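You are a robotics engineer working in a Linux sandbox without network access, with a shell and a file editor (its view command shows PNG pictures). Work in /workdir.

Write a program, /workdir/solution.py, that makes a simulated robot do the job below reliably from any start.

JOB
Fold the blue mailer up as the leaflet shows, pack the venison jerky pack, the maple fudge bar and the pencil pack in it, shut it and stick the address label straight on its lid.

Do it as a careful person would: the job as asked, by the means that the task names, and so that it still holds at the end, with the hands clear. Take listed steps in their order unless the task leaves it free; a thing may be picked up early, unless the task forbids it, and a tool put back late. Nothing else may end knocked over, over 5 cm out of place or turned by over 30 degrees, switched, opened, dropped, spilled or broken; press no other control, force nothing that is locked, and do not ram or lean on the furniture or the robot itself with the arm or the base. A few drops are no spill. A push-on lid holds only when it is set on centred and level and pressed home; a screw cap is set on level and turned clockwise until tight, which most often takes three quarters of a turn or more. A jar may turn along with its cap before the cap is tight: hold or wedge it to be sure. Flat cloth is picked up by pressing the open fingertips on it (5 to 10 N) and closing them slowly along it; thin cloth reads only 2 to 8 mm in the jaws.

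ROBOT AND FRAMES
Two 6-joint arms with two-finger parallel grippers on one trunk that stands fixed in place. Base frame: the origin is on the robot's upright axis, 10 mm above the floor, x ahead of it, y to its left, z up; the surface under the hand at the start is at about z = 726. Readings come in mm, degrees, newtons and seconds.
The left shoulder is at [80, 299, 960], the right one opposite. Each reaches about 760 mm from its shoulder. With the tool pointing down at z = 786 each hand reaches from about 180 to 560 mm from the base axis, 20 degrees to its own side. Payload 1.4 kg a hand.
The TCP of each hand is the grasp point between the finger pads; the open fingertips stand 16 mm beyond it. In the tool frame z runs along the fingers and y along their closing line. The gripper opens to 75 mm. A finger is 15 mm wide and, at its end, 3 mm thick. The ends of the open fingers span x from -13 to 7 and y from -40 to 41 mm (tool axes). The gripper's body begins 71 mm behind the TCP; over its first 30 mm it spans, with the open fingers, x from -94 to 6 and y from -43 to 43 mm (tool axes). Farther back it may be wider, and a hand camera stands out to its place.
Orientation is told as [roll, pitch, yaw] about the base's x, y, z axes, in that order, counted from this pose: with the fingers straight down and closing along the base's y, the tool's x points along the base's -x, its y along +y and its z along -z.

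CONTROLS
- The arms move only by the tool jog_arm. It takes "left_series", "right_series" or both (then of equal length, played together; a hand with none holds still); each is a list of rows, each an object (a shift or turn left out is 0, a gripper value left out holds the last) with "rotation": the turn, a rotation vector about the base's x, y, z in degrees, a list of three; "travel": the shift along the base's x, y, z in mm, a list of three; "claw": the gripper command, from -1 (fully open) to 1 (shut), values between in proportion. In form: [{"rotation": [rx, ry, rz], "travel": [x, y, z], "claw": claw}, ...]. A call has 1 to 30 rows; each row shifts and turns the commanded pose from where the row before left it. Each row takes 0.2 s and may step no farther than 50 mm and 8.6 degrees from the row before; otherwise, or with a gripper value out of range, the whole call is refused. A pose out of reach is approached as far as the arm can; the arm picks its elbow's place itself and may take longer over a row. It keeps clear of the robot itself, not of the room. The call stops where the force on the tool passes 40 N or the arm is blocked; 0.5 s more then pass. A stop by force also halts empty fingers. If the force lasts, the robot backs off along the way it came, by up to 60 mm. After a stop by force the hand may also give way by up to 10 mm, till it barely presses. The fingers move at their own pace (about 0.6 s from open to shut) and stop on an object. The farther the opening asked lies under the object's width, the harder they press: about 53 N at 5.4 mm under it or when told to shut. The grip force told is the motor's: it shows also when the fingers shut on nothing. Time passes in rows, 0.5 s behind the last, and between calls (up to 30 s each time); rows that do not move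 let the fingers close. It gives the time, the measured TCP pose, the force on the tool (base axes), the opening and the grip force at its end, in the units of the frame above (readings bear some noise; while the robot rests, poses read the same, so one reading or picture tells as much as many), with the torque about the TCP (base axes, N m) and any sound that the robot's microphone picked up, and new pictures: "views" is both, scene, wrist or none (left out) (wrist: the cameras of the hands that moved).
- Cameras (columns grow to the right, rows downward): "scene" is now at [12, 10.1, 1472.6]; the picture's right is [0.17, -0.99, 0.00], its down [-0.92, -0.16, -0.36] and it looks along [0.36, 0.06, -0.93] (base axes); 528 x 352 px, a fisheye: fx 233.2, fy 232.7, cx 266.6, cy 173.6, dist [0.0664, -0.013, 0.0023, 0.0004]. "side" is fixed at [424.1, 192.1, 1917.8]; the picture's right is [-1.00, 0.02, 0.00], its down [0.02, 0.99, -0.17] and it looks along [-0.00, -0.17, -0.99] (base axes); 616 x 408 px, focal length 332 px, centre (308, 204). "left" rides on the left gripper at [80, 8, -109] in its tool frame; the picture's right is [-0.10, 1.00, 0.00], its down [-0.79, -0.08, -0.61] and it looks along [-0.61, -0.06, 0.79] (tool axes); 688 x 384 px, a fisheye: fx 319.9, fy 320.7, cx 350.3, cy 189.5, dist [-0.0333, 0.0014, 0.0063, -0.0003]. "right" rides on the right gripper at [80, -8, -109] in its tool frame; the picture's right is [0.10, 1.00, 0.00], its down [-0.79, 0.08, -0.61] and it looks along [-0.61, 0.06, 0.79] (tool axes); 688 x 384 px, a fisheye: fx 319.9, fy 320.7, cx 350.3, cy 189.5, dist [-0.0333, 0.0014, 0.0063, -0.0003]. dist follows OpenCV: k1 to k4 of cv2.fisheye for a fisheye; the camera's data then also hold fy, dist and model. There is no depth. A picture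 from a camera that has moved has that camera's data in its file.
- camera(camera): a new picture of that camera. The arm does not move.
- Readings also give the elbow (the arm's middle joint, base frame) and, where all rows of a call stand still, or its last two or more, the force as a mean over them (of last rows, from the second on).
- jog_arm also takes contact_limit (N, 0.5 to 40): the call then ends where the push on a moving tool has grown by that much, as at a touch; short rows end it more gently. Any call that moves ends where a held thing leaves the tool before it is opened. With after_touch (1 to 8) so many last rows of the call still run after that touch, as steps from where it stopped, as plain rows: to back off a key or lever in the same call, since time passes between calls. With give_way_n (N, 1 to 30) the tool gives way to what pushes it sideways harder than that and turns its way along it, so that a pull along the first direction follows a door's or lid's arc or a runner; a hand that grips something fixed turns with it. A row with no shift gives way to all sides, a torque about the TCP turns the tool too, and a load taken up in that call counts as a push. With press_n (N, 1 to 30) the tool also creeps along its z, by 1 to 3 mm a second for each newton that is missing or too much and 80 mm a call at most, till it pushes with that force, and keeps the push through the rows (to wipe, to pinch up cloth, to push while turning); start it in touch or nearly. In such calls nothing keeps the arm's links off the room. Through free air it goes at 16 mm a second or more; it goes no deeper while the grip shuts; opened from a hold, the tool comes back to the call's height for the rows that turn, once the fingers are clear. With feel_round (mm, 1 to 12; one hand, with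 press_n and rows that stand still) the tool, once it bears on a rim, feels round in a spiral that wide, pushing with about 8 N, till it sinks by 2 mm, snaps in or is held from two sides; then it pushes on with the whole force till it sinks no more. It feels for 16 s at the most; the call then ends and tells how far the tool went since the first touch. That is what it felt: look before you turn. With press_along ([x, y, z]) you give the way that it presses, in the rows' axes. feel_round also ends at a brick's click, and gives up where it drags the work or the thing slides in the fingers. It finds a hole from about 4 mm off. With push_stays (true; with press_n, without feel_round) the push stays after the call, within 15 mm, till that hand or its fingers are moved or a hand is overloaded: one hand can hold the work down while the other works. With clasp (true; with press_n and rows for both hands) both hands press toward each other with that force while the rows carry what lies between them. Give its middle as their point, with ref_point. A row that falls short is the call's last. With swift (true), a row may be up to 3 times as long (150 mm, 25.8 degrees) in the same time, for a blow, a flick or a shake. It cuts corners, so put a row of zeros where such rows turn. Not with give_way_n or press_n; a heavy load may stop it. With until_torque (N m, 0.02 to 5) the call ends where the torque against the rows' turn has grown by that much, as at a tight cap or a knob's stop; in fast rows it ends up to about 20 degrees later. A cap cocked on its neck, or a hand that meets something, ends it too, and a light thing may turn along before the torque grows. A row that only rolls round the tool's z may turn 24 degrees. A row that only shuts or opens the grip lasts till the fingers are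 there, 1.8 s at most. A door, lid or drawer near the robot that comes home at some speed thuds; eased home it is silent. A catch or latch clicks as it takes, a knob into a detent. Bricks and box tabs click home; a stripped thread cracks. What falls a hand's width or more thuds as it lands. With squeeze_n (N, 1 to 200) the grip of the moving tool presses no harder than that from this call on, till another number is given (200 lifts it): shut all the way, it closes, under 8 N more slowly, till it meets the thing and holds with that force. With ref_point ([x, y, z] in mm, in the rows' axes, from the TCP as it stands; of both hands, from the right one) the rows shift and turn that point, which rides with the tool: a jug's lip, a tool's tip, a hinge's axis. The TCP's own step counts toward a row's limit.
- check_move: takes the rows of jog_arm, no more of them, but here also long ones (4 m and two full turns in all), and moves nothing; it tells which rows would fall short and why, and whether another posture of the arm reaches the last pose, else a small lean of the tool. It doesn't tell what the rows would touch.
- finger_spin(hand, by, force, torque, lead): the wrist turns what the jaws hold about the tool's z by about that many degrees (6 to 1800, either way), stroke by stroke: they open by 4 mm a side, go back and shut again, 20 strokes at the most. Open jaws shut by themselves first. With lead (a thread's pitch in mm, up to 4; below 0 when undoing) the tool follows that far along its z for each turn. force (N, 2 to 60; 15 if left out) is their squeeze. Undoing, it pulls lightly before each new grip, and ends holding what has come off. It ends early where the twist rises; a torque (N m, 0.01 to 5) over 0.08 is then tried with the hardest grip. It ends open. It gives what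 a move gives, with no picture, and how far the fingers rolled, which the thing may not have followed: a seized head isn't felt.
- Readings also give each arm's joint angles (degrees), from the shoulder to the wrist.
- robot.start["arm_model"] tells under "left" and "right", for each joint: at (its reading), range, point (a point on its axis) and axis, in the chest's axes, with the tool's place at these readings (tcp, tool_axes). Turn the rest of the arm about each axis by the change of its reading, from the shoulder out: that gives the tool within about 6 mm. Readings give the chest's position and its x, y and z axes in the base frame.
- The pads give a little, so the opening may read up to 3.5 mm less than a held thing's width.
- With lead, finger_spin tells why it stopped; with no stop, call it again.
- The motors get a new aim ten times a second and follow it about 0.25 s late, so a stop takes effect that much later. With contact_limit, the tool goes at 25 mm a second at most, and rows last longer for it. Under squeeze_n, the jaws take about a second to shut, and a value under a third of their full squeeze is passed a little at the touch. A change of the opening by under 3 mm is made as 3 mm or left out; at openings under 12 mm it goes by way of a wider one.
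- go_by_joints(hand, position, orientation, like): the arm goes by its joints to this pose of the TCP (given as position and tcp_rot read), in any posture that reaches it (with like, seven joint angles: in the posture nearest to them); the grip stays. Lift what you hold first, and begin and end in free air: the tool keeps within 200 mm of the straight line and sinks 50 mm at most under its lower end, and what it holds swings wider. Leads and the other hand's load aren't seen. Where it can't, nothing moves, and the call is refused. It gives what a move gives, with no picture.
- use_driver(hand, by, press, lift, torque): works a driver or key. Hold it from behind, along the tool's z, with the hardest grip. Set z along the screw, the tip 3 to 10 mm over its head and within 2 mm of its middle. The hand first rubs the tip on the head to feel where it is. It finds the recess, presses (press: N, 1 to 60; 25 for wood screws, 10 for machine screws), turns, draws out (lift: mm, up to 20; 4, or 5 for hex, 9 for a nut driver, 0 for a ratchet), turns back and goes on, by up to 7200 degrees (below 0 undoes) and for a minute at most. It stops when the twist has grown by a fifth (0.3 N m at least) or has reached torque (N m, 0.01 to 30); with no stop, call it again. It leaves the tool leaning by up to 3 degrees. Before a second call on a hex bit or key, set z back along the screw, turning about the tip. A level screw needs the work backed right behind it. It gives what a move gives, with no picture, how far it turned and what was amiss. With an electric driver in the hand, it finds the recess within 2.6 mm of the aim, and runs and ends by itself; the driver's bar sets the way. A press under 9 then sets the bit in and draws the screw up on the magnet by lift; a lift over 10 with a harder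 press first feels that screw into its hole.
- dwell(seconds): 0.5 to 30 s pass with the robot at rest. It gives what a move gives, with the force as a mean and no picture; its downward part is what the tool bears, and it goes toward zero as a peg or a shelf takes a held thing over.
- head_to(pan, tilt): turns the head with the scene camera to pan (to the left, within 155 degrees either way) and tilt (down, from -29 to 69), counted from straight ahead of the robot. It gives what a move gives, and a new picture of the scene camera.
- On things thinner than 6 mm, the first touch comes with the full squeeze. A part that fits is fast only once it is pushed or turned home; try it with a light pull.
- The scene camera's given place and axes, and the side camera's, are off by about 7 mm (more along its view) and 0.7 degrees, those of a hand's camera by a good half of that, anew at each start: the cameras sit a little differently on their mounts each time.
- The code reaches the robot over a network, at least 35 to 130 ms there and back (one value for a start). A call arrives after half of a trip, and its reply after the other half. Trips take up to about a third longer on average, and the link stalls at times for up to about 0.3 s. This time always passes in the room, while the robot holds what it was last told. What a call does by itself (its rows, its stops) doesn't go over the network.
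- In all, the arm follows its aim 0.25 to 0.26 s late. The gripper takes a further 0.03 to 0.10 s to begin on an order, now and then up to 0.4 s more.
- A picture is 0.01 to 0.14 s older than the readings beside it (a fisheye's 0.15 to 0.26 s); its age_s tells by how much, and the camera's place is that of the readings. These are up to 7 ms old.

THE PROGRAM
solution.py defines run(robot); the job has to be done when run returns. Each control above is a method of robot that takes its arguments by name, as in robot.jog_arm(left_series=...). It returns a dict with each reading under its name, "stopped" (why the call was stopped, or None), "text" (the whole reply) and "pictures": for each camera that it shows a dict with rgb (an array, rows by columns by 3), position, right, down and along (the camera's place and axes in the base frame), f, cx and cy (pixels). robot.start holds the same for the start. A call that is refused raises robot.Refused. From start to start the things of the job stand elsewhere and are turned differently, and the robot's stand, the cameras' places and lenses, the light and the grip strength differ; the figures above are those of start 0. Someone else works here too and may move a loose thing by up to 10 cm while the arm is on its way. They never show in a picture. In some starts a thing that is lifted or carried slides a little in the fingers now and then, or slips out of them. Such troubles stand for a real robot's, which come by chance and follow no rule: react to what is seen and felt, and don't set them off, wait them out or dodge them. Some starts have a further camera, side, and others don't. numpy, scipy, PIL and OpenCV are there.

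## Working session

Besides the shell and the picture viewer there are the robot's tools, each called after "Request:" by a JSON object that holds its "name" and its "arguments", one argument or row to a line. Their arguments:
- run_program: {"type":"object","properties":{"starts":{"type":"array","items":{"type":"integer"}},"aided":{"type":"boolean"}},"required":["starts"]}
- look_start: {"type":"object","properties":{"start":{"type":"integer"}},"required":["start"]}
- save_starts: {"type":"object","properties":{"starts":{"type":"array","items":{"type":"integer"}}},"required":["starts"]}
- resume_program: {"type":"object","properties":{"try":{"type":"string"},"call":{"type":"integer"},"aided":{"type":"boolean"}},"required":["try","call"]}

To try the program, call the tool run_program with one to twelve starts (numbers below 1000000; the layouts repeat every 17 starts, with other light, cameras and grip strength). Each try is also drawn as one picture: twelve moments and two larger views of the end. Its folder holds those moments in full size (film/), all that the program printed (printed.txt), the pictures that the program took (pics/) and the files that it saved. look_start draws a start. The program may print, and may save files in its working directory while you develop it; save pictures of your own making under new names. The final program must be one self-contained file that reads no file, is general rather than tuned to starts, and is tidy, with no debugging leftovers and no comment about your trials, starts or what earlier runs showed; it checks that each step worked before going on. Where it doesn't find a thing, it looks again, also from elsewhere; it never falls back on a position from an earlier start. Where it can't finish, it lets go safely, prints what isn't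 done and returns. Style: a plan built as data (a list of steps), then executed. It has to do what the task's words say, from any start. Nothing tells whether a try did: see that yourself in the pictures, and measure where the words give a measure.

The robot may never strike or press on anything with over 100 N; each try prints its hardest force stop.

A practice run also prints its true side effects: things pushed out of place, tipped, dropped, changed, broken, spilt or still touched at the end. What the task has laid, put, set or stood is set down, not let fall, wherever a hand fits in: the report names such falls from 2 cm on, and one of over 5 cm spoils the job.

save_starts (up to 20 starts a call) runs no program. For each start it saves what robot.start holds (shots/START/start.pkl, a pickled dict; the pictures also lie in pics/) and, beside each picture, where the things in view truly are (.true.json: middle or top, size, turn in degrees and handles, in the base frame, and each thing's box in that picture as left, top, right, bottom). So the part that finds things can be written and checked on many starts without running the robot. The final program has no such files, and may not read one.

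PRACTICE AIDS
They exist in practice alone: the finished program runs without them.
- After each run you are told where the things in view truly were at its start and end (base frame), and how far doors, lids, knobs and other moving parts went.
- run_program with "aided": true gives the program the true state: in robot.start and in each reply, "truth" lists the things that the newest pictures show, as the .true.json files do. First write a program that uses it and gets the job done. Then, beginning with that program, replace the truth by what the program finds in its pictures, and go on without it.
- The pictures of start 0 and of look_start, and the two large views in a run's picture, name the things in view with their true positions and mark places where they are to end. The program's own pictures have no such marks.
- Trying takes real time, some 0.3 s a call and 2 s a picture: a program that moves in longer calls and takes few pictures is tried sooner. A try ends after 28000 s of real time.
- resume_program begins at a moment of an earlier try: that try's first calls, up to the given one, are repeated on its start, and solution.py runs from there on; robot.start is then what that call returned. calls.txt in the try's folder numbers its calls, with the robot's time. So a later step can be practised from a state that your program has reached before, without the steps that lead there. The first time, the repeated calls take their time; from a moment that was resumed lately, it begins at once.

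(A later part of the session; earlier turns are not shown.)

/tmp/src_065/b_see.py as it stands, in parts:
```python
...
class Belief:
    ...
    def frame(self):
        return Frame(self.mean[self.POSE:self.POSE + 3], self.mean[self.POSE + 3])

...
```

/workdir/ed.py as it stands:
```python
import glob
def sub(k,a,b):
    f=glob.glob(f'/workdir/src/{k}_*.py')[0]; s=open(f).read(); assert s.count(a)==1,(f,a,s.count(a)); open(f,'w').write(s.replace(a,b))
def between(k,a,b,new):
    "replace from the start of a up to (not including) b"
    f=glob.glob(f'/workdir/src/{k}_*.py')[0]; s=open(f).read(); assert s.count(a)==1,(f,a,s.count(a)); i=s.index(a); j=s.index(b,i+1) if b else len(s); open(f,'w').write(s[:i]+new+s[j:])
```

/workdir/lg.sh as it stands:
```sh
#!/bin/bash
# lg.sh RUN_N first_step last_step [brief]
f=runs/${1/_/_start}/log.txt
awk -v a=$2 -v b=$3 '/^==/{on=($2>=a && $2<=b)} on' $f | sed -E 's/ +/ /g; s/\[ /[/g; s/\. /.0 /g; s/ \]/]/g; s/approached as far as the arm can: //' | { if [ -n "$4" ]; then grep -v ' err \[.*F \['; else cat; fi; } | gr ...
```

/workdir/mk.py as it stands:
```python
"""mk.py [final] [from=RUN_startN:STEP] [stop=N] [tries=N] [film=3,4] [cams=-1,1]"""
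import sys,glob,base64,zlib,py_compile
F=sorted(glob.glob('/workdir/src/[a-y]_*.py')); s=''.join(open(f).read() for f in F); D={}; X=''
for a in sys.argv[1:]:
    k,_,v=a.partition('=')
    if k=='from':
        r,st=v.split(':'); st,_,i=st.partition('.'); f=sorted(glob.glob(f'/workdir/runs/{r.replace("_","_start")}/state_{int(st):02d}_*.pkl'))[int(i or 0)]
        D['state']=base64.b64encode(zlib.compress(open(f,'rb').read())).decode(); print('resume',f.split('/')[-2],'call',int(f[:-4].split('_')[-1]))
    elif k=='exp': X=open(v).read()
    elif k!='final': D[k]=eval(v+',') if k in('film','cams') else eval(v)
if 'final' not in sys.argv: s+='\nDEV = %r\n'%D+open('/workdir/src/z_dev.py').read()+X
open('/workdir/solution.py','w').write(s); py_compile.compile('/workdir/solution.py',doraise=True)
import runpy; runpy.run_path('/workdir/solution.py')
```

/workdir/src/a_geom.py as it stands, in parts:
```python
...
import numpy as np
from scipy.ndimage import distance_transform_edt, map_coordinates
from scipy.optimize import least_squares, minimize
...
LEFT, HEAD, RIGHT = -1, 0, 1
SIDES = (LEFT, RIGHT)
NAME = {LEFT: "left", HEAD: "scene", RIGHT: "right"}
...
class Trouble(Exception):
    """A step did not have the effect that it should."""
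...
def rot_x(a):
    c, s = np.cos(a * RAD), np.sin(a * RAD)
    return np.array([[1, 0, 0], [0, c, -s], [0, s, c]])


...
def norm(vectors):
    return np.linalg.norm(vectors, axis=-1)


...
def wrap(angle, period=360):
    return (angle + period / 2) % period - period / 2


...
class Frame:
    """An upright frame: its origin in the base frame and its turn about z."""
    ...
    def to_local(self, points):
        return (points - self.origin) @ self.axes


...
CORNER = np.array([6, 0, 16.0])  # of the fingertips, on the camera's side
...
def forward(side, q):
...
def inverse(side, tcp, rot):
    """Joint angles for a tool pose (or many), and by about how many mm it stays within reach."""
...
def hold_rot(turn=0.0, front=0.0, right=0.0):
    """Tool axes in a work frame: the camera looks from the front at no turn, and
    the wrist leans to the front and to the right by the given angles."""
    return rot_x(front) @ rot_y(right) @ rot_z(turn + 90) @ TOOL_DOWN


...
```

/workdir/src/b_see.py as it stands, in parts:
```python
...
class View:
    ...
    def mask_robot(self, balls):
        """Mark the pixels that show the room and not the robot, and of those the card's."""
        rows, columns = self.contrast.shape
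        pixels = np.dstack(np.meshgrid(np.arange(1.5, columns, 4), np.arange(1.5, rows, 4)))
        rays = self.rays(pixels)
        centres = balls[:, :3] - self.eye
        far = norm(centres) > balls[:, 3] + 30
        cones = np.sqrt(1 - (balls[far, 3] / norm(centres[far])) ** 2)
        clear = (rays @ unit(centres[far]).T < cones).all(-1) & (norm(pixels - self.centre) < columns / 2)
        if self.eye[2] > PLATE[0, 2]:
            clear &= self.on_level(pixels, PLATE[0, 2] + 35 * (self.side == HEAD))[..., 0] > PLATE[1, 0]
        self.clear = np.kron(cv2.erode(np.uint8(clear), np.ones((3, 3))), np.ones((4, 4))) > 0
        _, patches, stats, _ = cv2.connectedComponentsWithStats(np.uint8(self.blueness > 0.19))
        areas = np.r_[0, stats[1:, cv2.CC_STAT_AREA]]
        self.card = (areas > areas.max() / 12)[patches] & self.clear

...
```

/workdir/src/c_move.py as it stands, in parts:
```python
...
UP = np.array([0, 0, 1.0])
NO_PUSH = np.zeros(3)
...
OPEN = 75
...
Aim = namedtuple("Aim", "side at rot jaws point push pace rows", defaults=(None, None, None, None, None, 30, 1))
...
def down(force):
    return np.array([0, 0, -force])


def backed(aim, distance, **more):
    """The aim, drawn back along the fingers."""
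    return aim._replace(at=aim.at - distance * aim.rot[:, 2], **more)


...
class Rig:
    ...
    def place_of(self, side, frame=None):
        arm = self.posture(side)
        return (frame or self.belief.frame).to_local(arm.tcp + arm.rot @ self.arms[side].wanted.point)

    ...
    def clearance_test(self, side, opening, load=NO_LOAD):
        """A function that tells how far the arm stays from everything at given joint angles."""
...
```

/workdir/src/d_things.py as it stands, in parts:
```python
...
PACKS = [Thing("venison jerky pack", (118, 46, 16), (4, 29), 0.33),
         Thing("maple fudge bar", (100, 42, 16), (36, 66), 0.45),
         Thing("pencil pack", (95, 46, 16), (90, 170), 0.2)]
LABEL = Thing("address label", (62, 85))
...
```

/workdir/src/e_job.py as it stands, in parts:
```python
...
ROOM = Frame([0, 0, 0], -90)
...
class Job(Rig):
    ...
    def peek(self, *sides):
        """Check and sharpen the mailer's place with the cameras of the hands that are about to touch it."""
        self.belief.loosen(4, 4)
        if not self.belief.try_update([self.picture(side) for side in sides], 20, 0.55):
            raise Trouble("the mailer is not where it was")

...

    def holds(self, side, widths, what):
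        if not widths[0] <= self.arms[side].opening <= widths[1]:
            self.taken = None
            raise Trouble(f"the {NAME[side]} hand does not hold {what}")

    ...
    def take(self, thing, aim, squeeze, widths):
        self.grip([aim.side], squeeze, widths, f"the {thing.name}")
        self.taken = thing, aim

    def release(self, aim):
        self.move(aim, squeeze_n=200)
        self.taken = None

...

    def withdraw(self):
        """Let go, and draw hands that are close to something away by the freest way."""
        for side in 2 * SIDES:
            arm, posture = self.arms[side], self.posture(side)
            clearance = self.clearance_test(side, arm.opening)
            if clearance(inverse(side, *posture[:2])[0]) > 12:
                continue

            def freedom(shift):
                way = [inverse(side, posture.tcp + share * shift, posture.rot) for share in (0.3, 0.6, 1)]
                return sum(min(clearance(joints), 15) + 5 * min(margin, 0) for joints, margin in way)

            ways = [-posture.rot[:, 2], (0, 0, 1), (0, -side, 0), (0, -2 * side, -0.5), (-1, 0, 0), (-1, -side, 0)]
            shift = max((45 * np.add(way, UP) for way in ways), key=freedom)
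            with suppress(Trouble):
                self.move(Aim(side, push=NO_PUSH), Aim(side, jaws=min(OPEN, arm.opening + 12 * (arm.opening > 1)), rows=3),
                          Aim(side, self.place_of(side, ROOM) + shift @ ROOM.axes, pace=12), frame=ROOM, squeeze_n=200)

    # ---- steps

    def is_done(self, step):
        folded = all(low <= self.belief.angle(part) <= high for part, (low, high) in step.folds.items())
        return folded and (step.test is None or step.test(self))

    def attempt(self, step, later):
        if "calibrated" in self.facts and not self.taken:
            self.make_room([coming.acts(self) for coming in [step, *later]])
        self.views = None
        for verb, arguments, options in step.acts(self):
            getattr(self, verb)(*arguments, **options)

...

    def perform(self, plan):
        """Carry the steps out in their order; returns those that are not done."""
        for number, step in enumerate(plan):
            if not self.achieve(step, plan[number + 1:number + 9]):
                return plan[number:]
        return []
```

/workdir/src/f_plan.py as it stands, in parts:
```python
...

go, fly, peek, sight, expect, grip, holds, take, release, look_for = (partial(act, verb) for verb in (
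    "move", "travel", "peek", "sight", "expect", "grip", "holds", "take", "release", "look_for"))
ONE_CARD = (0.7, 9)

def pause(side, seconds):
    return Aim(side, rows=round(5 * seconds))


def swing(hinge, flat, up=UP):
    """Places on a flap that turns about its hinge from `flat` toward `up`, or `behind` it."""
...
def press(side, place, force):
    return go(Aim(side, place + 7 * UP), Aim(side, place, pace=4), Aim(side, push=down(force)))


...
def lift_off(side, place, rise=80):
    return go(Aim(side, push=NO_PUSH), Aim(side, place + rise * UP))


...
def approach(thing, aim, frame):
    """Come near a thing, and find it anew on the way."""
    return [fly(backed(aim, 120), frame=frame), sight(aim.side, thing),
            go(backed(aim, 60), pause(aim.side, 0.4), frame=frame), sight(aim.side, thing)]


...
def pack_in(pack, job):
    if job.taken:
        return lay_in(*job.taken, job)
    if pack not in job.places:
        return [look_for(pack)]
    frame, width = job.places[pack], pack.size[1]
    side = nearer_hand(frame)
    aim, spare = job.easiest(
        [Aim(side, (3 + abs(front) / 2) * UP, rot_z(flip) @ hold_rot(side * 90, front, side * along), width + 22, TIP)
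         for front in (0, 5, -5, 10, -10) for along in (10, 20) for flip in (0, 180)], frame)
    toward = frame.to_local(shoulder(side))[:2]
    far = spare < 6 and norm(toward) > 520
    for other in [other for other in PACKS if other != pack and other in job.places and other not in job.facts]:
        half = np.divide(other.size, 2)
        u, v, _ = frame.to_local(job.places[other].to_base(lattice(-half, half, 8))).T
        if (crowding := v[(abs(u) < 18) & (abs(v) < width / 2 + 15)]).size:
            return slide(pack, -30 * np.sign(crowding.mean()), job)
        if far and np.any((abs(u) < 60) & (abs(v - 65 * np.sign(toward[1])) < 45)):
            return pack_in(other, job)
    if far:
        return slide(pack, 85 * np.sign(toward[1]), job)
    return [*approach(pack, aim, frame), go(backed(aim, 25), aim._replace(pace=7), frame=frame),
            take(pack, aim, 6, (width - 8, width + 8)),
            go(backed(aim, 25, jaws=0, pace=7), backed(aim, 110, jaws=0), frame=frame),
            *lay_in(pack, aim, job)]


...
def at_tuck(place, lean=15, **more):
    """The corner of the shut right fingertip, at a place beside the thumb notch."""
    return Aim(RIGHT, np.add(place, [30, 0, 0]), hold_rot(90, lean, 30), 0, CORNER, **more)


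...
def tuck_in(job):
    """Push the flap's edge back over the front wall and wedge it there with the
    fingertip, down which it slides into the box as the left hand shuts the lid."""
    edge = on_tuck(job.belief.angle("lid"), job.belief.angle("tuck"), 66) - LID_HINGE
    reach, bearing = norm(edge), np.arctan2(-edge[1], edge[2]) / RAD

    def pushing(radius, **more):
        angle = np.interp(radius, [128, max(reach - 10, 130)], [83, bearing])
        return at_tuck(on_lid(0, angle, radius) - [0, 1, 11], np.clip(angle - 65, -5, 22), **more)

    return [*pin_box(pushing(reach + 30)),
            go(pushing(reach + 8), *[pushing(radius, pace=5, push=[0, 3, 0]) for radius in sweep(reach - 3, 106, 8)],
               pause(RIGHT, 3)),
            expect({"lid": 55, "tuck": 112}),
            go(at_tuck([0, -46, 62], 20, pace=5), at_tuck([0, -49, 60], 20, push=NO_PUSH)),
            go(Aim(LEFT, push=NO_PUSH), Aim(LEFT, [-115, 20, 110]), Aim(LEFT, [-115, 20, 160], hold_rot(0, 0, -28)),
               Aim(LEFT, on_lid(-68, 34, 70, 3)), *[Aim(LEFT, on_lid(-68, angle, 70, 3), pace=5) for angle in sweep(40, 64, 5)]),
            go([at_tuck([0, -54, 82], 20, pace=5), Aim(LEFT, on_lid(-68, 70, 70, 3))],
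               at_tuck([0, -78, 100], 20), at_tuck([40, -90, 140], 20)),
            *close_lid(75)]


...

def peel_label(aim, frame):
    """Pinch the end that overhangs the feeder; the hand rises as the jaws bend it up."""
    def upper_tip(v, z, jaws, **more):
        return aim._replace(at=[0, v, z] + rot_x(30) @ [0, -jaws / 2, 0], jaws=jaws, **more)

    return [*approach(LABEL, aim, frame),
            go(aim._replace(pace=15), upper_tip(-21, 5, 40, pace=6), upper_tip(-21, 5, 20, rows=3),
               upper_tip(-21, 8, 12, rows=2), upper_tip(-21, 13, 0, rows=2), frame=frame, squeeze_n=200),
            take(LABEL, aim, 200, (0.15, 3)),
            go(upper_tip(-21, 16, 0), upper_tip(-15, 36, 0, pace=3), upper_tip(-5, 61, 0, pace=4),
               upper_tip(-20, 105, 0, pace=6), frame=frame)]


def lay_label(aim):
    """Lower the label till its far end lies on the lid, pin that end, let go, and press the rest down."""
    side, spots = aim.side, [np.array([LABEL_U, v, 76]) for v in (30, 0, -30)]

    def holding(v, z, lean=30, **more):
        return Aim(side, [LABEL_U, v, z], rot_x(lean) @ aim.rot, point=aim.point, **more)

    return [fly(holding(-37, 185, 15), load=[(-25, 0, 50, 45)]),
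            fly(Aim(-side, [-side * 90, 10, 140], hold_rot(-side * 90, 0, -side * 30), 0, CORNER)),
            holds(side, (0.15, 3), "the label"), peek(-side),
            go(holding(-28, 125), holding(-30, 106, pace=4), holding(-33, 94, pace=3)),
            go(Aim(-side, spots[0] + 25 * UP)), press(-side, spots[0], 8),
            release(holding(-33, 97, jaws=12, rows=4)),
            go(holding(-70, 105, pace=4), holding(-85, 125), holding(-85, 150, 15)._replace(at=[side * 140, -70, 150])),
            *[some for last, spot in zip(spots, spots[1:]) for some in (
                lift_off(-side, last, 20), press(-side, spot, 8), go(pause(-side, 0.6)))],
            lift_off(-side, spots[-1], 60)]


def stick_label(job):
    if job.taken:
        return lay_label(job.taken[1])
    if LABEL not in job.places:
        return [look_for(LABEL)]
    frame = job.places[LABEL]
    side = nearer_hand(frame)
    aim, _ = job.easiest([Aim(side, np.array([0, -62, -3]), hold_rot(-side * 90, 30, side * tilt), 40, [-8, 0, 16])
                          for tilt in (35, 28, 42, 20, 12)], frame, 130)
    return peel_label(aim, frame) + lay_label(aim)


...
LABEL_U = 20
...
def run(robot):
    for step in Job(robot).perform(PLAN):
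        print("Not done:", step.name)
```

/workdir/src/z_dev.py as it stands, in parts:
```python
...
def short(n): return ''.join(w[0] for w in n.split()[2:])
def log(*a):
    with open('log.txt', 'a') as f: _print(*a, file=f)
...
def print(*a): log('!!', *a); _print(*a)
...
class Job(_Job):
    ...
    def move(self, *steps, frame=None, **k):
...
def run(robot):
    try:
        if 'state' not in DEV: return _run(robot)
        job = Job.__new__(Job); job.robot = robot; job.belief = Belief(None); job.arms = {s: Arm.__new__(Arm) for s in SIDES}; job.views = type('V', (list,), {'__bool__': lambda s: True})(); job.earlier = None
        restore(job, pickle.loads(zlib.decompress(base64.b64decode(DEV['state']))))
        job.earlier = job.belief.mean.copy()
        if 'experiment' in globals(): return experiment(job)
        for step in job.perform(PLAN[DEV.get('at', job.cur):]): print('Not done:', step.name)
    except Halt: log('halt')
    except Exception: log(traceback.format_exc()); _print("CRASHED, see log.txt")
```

View /workdir/v/a.png

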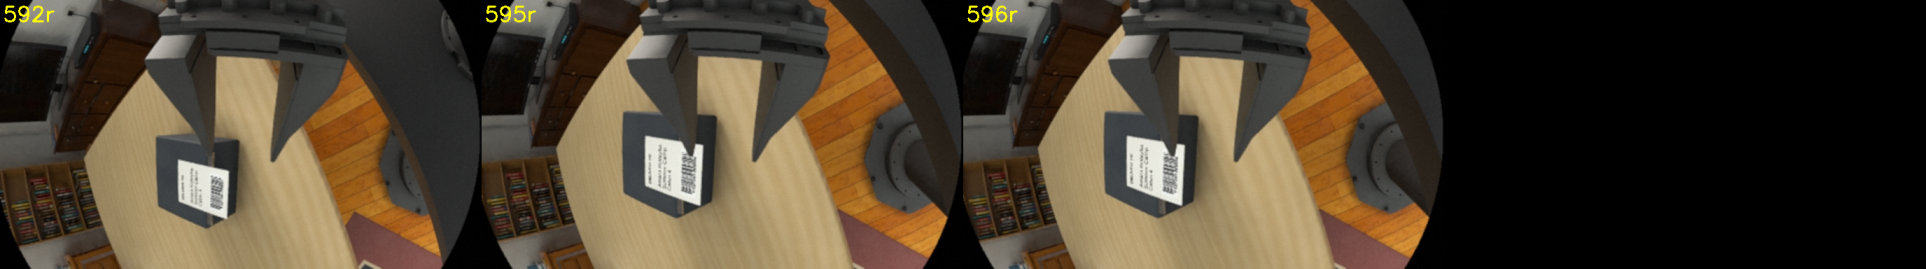

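```bash
cd /workdir; cat > /tmp/e.py <<'E'
from ed import *
between('f','def peel_label','def stick_label','''def peel_label(aim, frame):
    """Bend the end that overhangs the feeder up with one finger, pinch it, and peel the label off."""
    end = swing(np.array([0, -14, 0]), [0, -1, 0])

    def raising(angle, jaws, **more):
        return aim._replace(at=end(angle, 28) + rot_x(30) @ [0, jaws / 2 + 1, -16], **more)

    return [*approach(LABEL, aim, frame),
            go(aim._replace(pace=15), *[raising(angle, 40, pace=4) for angle in (0, 18, 36)],
               raising(60, 0, rows=3)._replace(jaws=24), pause(aim.side, 0.4), frame=frame),
            take(LABEL, aim, 200, ONE_LABEL),
            go(*[Aim(aim.side, [0, v, z], pace=3) for v, z in ((-18, 19), (-10, 29), (0, 54), (0, 100))], frame=frame)]


def lay_label(aim):
    """Lower the label till its far end lies on the lid, pin that end, let go, and press the rest down."""
    side, spots = aim.side, [np.array([LABEL_U, v, 76]) for v in (30, 0, -30)]

    def holding(v, z, lean=30, **more):
        return Aim(side, [LABEL_U, v, z], rot_x(lean) @ aim.rot, point=aim.point, **more)

    return [fly(holding(-30, 180, 15), load=[(-25, 0, 50, 45)]),
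            fly(Aim(-side, [-side * 90, 10, 140], hold_rot(-side * 90, 0, -side * 30), 0, CORNER)),
            holds(side, ONE_LABEL, "the label"), peek(-side),
            go(holding(-21, 121), holding(-23, 102, pace=4), holding(-26, 90, pace=3)),
            go(Aim(-side, spots[0] + 25 * UP)), press(-side, spots[0], 8),
            release(holding(-26, 93, jaws=12, rows=4)),
            go(holding(-70, 103, pace=4), holding(-85, 125), holding(-85, 150, 15)._replace(at=[side * 140, -70, 150])),
            *[some for last, spot in zip(spots, spots[1:]) for some in (
                lift_off(-side, last, 20), press(-side, spot, 8), go(pause(-side, 0.6)))],
            lift_off(-side, spots[-1], 60)]


''')
sub('f','''go, fly, peek, sight, expect, grip, holds, take, release, look_for = (partial(act, verb) for verb in (
    "move", "travel", "peek", "sight", "expect", "grip", "holds", "take", "release", "look_for"))
ONE_CARD = (0.7, 9)''','''go, fly, arrived, peek, sight, expect, grip, holds, take, release, look_for = (partial(act, verb) for verb in (
    "move", "travel", "arrived", "peek", "sight", "expect", "grip", "holds", "take", "release", "look_for"))
ONE_CARD, ONE_LABEL = (0.7, 9), (0.15, 3)''')
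sub('f','[83, bearing]','[80.5, bearing]')
sub('f','''            go(at_tuck([0, -46, 62], 20, pace=5), at_tuck([0, -49, 60], 20, push=NO_PUSH)),
''','''            go(at_tuck([0, -46, 62], 20, pace=5), at_tuck([0, -49, 60], 20, push=NO_PUSH)), arrived(RIGHT, 7),
''')
sub('f','''go(backed(aim, 25), aim._replace(pace=7), frame=frame),
''','''go(backed(aim, 25), aim._replace(pace=7), frame=frame), arrived(side, 8),
''')
sub('e','''    def holds(self, side''','''    def arrived(self, side, slack):
        arm = self.arms[side]
        if norm(forward(side, arm.wanted.reading).tcp - arm.pose[0]) > slack:
            raise Trouble(f"something is in the {NAME[side]} hand's way")

    def holds(self, side''')
between('e','    def withdraw','    # ---- steps','''    def withdraw(self):
        """Draw hands that are close to something away by the freest way; they let go of the mailer."""
        for side in 2 * SIDES:
            arm, posture = self.arms[side], self.posture(side)
            clearance = self.clearance_test(side, arm.opening)
            if clearance(inverse(side, *posture[:2])[0]) > 12:
                continue

            def freedom(shift):
                way = [inverse(side, posture.tcp + share * shift, posture.rot) for share in (0.3, 0.6, 1)]
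                return sum(min(clearance(joints), 15) + 5 * min(margin, 0) for joints, margin in way)

            ways = [-posture.rot[:, 2], (0, 0, 1), (0, -side, 0), (0, -2 * side, -0.5), (-1, 0, 0), (-1, -side, 0)]
            shift = max((45 * np.add(way, UP) for way in ways), key=freedom)
            with suppress(Trouble):
                if self.taken and self.taken[1].side == side:
                    shift = 60 * UP
                else:
                    jaws = min(OPEN, arm.opening + 12 * (arm.opening > 1))
                    self.move(Aim(side, jaws=jaws, push=NO_PUSH, rows=3), squeeze_n=200)
                self.move(Aim(side, self.place_of(side, ROOM) + shift @ ROOM.axes, pace=10), frame=ROOM)

''')
E
PYTHONPATH=. python3 /tmp/e.py; python3 mk.py from=069_4:18 film=20 tries=2
```

```text
resume 069_start4 call 522
```

Request:
{"name": "resume_program", "arguments": {
  "try": "069_start4",
  "call": 522,
  "aided": true
}}

```text
start 4: the program ran to its end; ended at 885 s after 84 calls; force stops 0; side effects: none; picture: runs/070_start4/film.png
truly, at the start (base frame, mm): blue mailer middle [418.0, 33.0, 743.0], turned -85.0 degrees; venison jerky pack middle [652.0, 446.0, 753.0], turned 113.0 degrees; blue mailer inside top [422.0, 34.0, 744.0], turned -85.0 degrees; maple fudge bar middle [577.0, 417.0, 753.0], turned 111.0 degrees; pencil pack middle [502.0, 389.0, 753.0], turned 109.0 degrees; address label middle [393.0, -334.0, 816.0], turned -126.0 degrees; blue mailer right front ear middle [334.0, -96.0, 743.0], turned to -0.0 degrees (shut 90.0, open 0.0); blue mailer front wall middle [323.0, 25.0, 743.0], turned to -0.0 degrees (shut 90.0, open 0.0); blue mailer right outer wall middle [429.0, -101.0, 743.0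], turned to -0.0 degrees (shut 90.0, open 0.0); blue mailer right wall top middle [432.0, -141.0, 743.0], turned to 0.0 degrees (shut 90.0, open 0.0); blue mailer left front ear middle [314.0, 146.0, 743.0], turned to -0.0 degrees (shut 90.0, open 0.0); blue mailer right inner wall middle [435.0, -180.0, 743.0], turned to 0.0 degrees (shut 90.0, open 0.0); blue mailer right back ear middle [522.0, -80.0, 743.0], turned to 0.0 degrees (shut 90.0, open 0.0); blue mailer left outer wall middle [407.0, 168.0, 743.0], turned to -0.0 degrees (shut 90.0, open 0.0); blue mailer back wall middle [513.0, 41.0, 743.0], turned to -0.0 degrees (shut 90.0, open 0.0); blue mailer left wall top middle [403.0, 207.0, 743.0], turned to 0.0 degrees (shut 90.0, open 0.0)
truly, at the end (base frame, mm): blue mailer middle [460.0, 2.0, 743.0], turned -86.0 degrees; venison jerky pack middle [465.0, 4.0, 768.0], turned 93.0 degrees; maple fudge bar middle [468.0, 3.0, 752.0], turned 93.0 degrees; pencil pack middle [466.0, 3.0, 784.0], turned -86.0 degrees; address label middle [462.0, -19.0, 815.0], turned -87.0 degrees; label feeder middle [425.0, -358.0, 779.0], turned -126.0 degrees; blue mailer left wall top middle [453.0, 97.0, 816.0], turned to 90.8 degrees (shut 90.0, open 0.0); blue mailer right wall top middle [466.0, -93.0, 816.0], turned to 91.5 degrees (shut 90.0, open 0.0); blue mailer left outer wall middle [453.0, 101.0, 779.0], turned to 89.6 degrees (shut 90.0, open 0.0); blue mailer left lid wing middle [456.0, 90.0, 786.0], turned to 88.8 degrees (shut 90.0, open 0.0); blue mailer left inner wall middle [454.0, 94.0, 780.0], turned to 89.0 degrees (shut 90.0, open 0.0); blue mailer right outer wall middle [466.0, -96.0, 779.0], turned to 89.6 degrees (shut 90.0, open 0.0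); blue mailer right lid wing middle [467.0, -85.0, 786.0], turned to 89.2 degrees (shut 90.0, open 0.0); blue mailer right inner wall middle [466.0, -89.0, 780.0], turned to 87.9 degrees (shut 90.0, open 0.0); treat tray middle [577.0, 417.0, 746.0], turned 111.0 degrees; blue mailer lid middle [460.0, 2.0, 813.0], turned to 91.4 degrees (shut 90.0, open 0.0)
truly, parts that move: blue mailer right front ear turns from 90 (shut) to 0 (open) degrees: -0 at the start, -0 to 89.5 on the way, 89.5 at the end; blue mailer front wall turns from 90 (shut) to 0 (open) degrees: -0 at the start, -0 to 91.1 on the way, 89.4 at the end; blue mailer right outer wall turns from 90 (shut) to 0 (open) degrees: -0 at the start, -0 to 89.7 on the way, 89.6 at the end; blue mailer right wall top turns from 90 (shut) to 0 (open) degrees: 0 at the start, 0 to 92.7 on the way, 91.5 at the end; blue mailer left front ear turns from 90 (shut) to 0 (open) degrees: -0 at the start, -0 to 90 on the way, 89.5 at the end; blue mailer right inner wall turns from 90 (shut) to 0 (open) degrees: 0 at the start, 0 to 87.9 on the way, 87.9 at the end; blue mailer right back ear turns from 90 (shut) to 0 (open) degrees: 0 at the start, 0 to 0 on the way, 0 at the end; blue mailer left outer wall turns from 90 (shut) to 0 (open) degrees: -0 at the start, -0 to 90.3 on the way, 89.6 at the end
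```

```bash
cd /workdir; ./lg.sh 070_4 18 21; ls runs/070_start4/film | tr '\n' ' '
```

```text
== 18 tuck the flap in call 522 t783
 spare 45 lying 156
 523 penc[462, 6, 784] y-89 t0 mapl[464, 5, 752] y90 t0 veni[461, 6, 768] y91 t0 blue[456, 5, 743] y-89 t0 tf=27
 526 peek [455.0 4.8 740.0 -89.1] err [-1.0 -0.2 -2.0 -0.1] fit 0.99
 527 t791 l [-92.8 14.4 73.6] err [2.2 -0.6 -2.4] F [-2.1 -0.6 27.2] g 0.0
 528 penc[467, 4, 784] y-86 t0 mapl[469, 4, 752] y93 t0 veni[466, 5, 768] y93 t0 blue[460, 3, 743] y-86 t0 tf=104 l=55
 529 t800 r [32.6 -49.3 77.3] err [2.6 -2.8 -3.7] F [2.5 -6.1 0.6] g 0.0
 530 tf=113 l=58
 530 t802 r [28.9 -42.6 61.5] err [-1.1 6.4 1.5] F [2.5 -2.1 6.0] g 0.0
 531 l=65
 531 t806 l [-66.8 -1.3 108.8] err [1.2 1.3 0.9] F [0.2 3.6 2.4] g 0.0
 532 penc[466, 3, 784] y-86 t0 mapl[468, 3, 752] y93 t0 veni[465, 3, 768] y93 t0 blue[459, 2, 743] y-86 t0 l=70 tf=102 bw=89
 532 t808 l [-65.4 -5.2 102.0] err [2.6 0.6 0.7] F [-1.7 2.6 1.2] g 0.0
 532 t808 r [68.0 -88.4 138.8] err [-2.0 1.6 -1.2] F [-2.5 1.9 -0.3] g 0.0
 533 l=91 tf=88 bw=91
 533 t814 l [-67.4 -10.4 73.3] err [0.6 0.6 -4.2] F [-0.0 3.5 12.6] g 0.0
 534 t816 l [-80.9 -9.8 133.4] err [-0.9 1.2 -1.1] F [1.0 0.2 -3.2] g 0.0
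 540 inspect 0.94 [458.0 2.1 740.0 -86.2] err [-1.0 0.1 -2.0 -0.2] fit 0.95
== 20 stick the address label on the lid call 540 t822
 spare 26 lying 188
 542 spot addre r [-5.3 -2.1 0.3]
 543 t831 r [37.5 -84.9 32.7] err [-2.6 -0.6 -2.9] F [2.2 1.6 -0.4] g 40.0
 546 spot addre r [-3.1 -1.2 0.4]
 547 addr[394, -335, 826] y-126 t14
 547 t838 r [-1.3 -19.8 9.5] err [-1.3 -0.7 -1.4] F [0.1 2.2 -2.2] g 24.1
 550 addr[398, -338, 829] y-126 t0
 550 t839 r [319.6 -106.0 84.7] err [-1.1 1.3 -0.2] F [0.2 -0.4 1.3] g 0.3
 553 addr[398, -339, 829] y-127 t0
 553 t840 r [319.6 -106.0 84.7] err [-1.1 1.3 -0.2] F [-0.4 -1.9 2.2] g 0.3
 556 addr[402, -343, 883] y-127 t64
 557 addr[402, -343, 892] y-127 t64
 557 t848 r [-0.7 1.1 98.9] err [-0.7 1.1 -1.1] F [-0.4 0.3 -3.2] g 0.3
 558 addr[401, -343, 892] y-127 t64
 559 addr[402, -343, 892] y-127 t64
 560 addr[449, -17, 900] y-87 t51
 562 peek [457.9 1.5 740.0 -86.1] err [-1.1 -0.5 -2.0 -0.1] fit 0.92
 563 addr[464, -19, 828] y-87 t12 veni[465, 4, 768] y93 t0 blue[460, 2, 743] y-86 t0
 563 t858 r [19.5 -24.6 88.7] err [-0.5 1.4 -1.3] F [1.0 -3.9 5.6] g 0.3
 566 t859 l [20.7 30.4 99.3] err [0.7 0.4 -1.7] F [-5.1 -6.3 0.2] g 0.0
 569 addr[464, -19, 828] y-87 t13
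 569 t861 l [21.4 30.5 75.3] err [1.4 0.5 -0.7] F [1.4 1.7 14.8] g 0.0
 572 addr[463, -19, 828] y-87 t17
 572 t862 r [20.1 -22.6 94.7] err [0.1 3.4 1.7] F [0.7 1.7 -2.8] g 12.2
 575 addr[462, -19, 816] y-87 t1
 575 t866 r [140.9 -68.5 150.9] err [0.9 1.5 0.9] F [-0.4 -0.4 -2.5] g 12.2
 578 addr[462, -19, 815] y-87 t2
 578 t868 l [20.7 30.1 94.5] err [0.7 0.1 -1.5] F [-0.5 -1.3 -1.9] g 0.0
 581 t869 l [19.4 -0.1 74.1] err [-0.6 -0.1 -1.9] F [-0.8 3.3 12.1] g 0.0
 584 t871 l [19.3 -0.2 73.9] err [-0.7 -0.2 -2.1] F [0.1 2.9 12.0] g 0.0
 587 t872 l [19.5 -1.0 95.1] err [-0.5 -1.0 -0.9] F [-0.7 1.3 -1.1] g 0.0
 590 t874 l [19.2 -31.2 73.1] err [-0.8 -1.2 -2.9] F [-2.2 -1.6 10.3] g 0.0
 593 t875 l [19.1 -31.2 73.1] err [-0.9 -1.2 -2.9] F [-1.1 -1.2 12.1] g 0.0
 596 t876 l [19.8 -30.5 134.1] err [-0.2 -0.5 -1.9] F [0.2 0.4 -2.7] g 0.0
 606 inspect 0.82 [458.4 2.8 740.0 -86.1] err [-1.6 0.8 -2.0 -0.1] l 87/91 fit 0.94
00_539s.png 01_569s.png 02_601s.png 03_633s.png 04_667s.png 05_703s.png 06_740s.png 07_781s.png 08_821s.png 09_866s.png 10_884s.png 11_885s.png 
```

View /workdir/runs/070_start4/film.png

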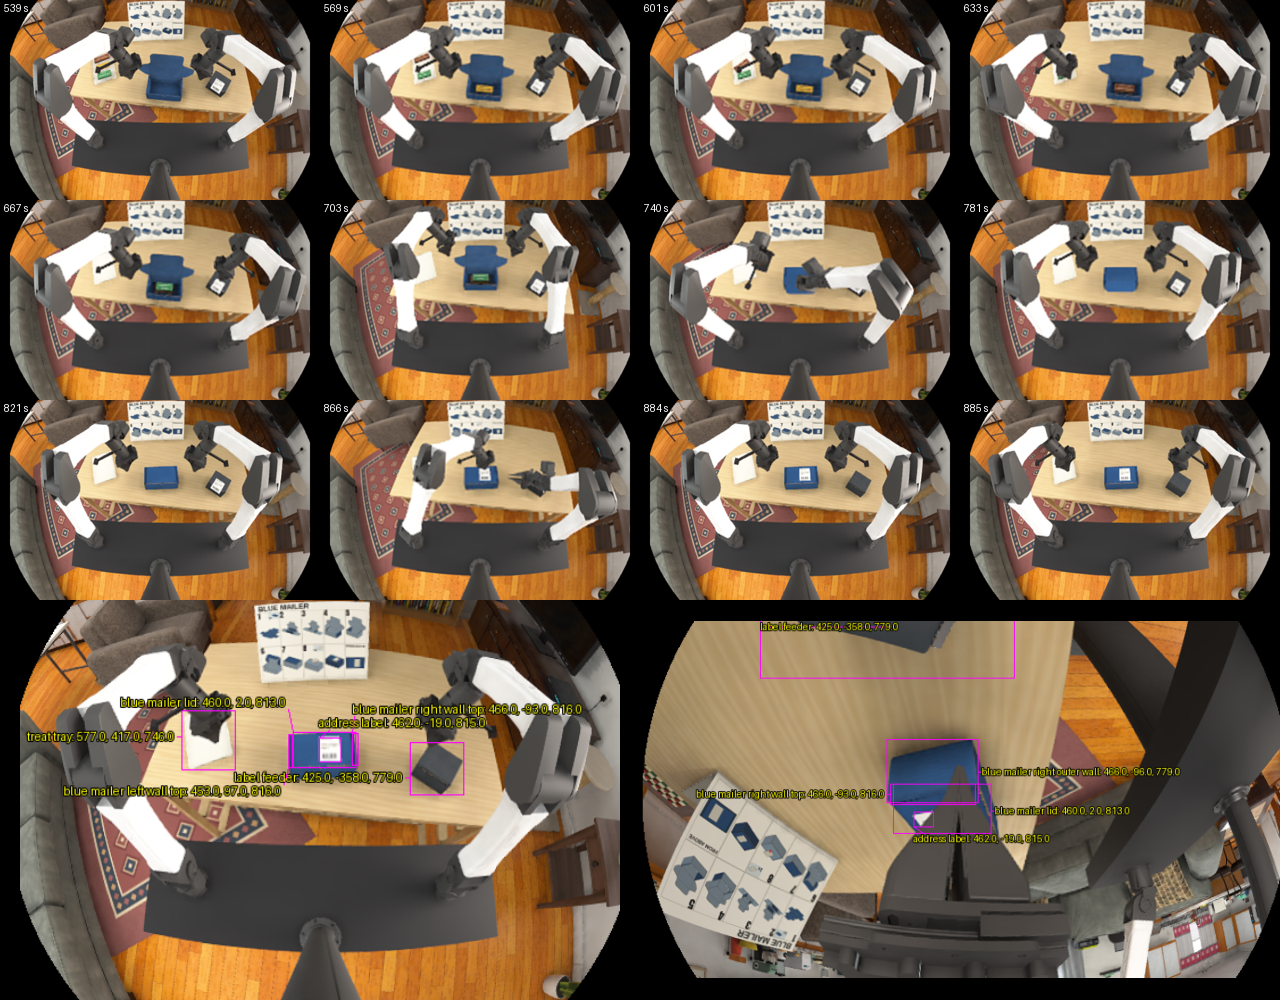

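```bash
cd /workdir; cat > /tmp/e.py <<'E'
from ed import *
between('e','    def arrived','    def holds','''    def arrived(self, side, way, slack):
        """Check that the hand has got as far along this way as it was to go."""
        arm = self.arms[side]
        if (forward(side, arm.wanted.reading).tcp - arm.pose[0]) @ self.belief.frame.axes @ way > slack:
            raise Trouble(f"something is in the {NAME[side]} hand's way")

''')
sub('f','arrived(RIGHT, 7)','arrived(RIGHT, [0, 1, 0], 5)')
sub('f','arrived(side, 8)','arrived(side, -UP, 5)')
sub('b','self.card = (areas > areas.max() / 12)[patches] & self.clear','self.card = binary_fill_holes((areas > areas.max() / 12)[patches]) & self.clear')
sub('a','import distance_transform_edt','import binary_fill_holes, distance_transform_edt')
sub('z','''    except Halt: log('halt')''','''    except Halt: log('!! halt')''')
sub('z','''    def attempt(self, step, later):''','''    def perform(self, plan):
        left = super().perform(plan); T = self.T
        if T:
            F = Frame(T['blue mailer']['centre'], T['blue mailer']['yaw'])
            log('!! END t%.0f clicks %d' % (self.t, self.clicks), *['%s%s y%.0f t%s' % (n.name[:3], np.int32(F.to_local(np.array(T[n.name]['centre']))).tolist(), wrap(T[n.name]['yaw'] - F.yaw, 180), T[n.name]['tilt']) for n in [*PACKS, LABEL]], *['%s=%.0f' % (short(n), t['now']) for n, t in T.items() if 'now' in t and abs(t['now'] - 90) > 4])
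        return left
    def attempt(self, step, later):''')
E
PYTHONPATH=. python3 /tmp/e.py; cat > sm.py <<'E'
"""sm.py RUN : one-paragraph summary per start"""
import sys,glob,re
for d in sorted(glob.glob('/workdir/runs/%s_start*'%sys.argv[1])):
    out=[]
    for l in open(d+'/log.txt'):
        w=l.split()
        if not w: continue
        if w[0]=='==': out.append(w[1])
        elif w[0]=='drag': out.append('d')
        elif w[0]=='!!':
            if 'Not done' not in l: out.append('<'+l.split(': ',1)[-1].replace('!! ','').strip()[:150 if 'END' in l else 75]+'>')
        elif w[0]=='spare' and float(w[1])<4: out.append('(sp%s)'%w[1])
        elif w[0]=='arms' and float(w[1])<0: out.append('(arms%s)'%w[1])
        elif 'heard' in l: out.append('['+l.split('heard ')[1].strip().replace('click','c')+']')
        elif len(w)>2 and w[1]=='inspect' and float(w[2])<0.88: out.append('(i%s)'%w[2][1:])
        elif 'Error' in l: out.append(l.strip())
    print(d.split('_start')[1]+':',' '.join(out))
E
python3 mk.py tries=3
```

```text
(no output)
```

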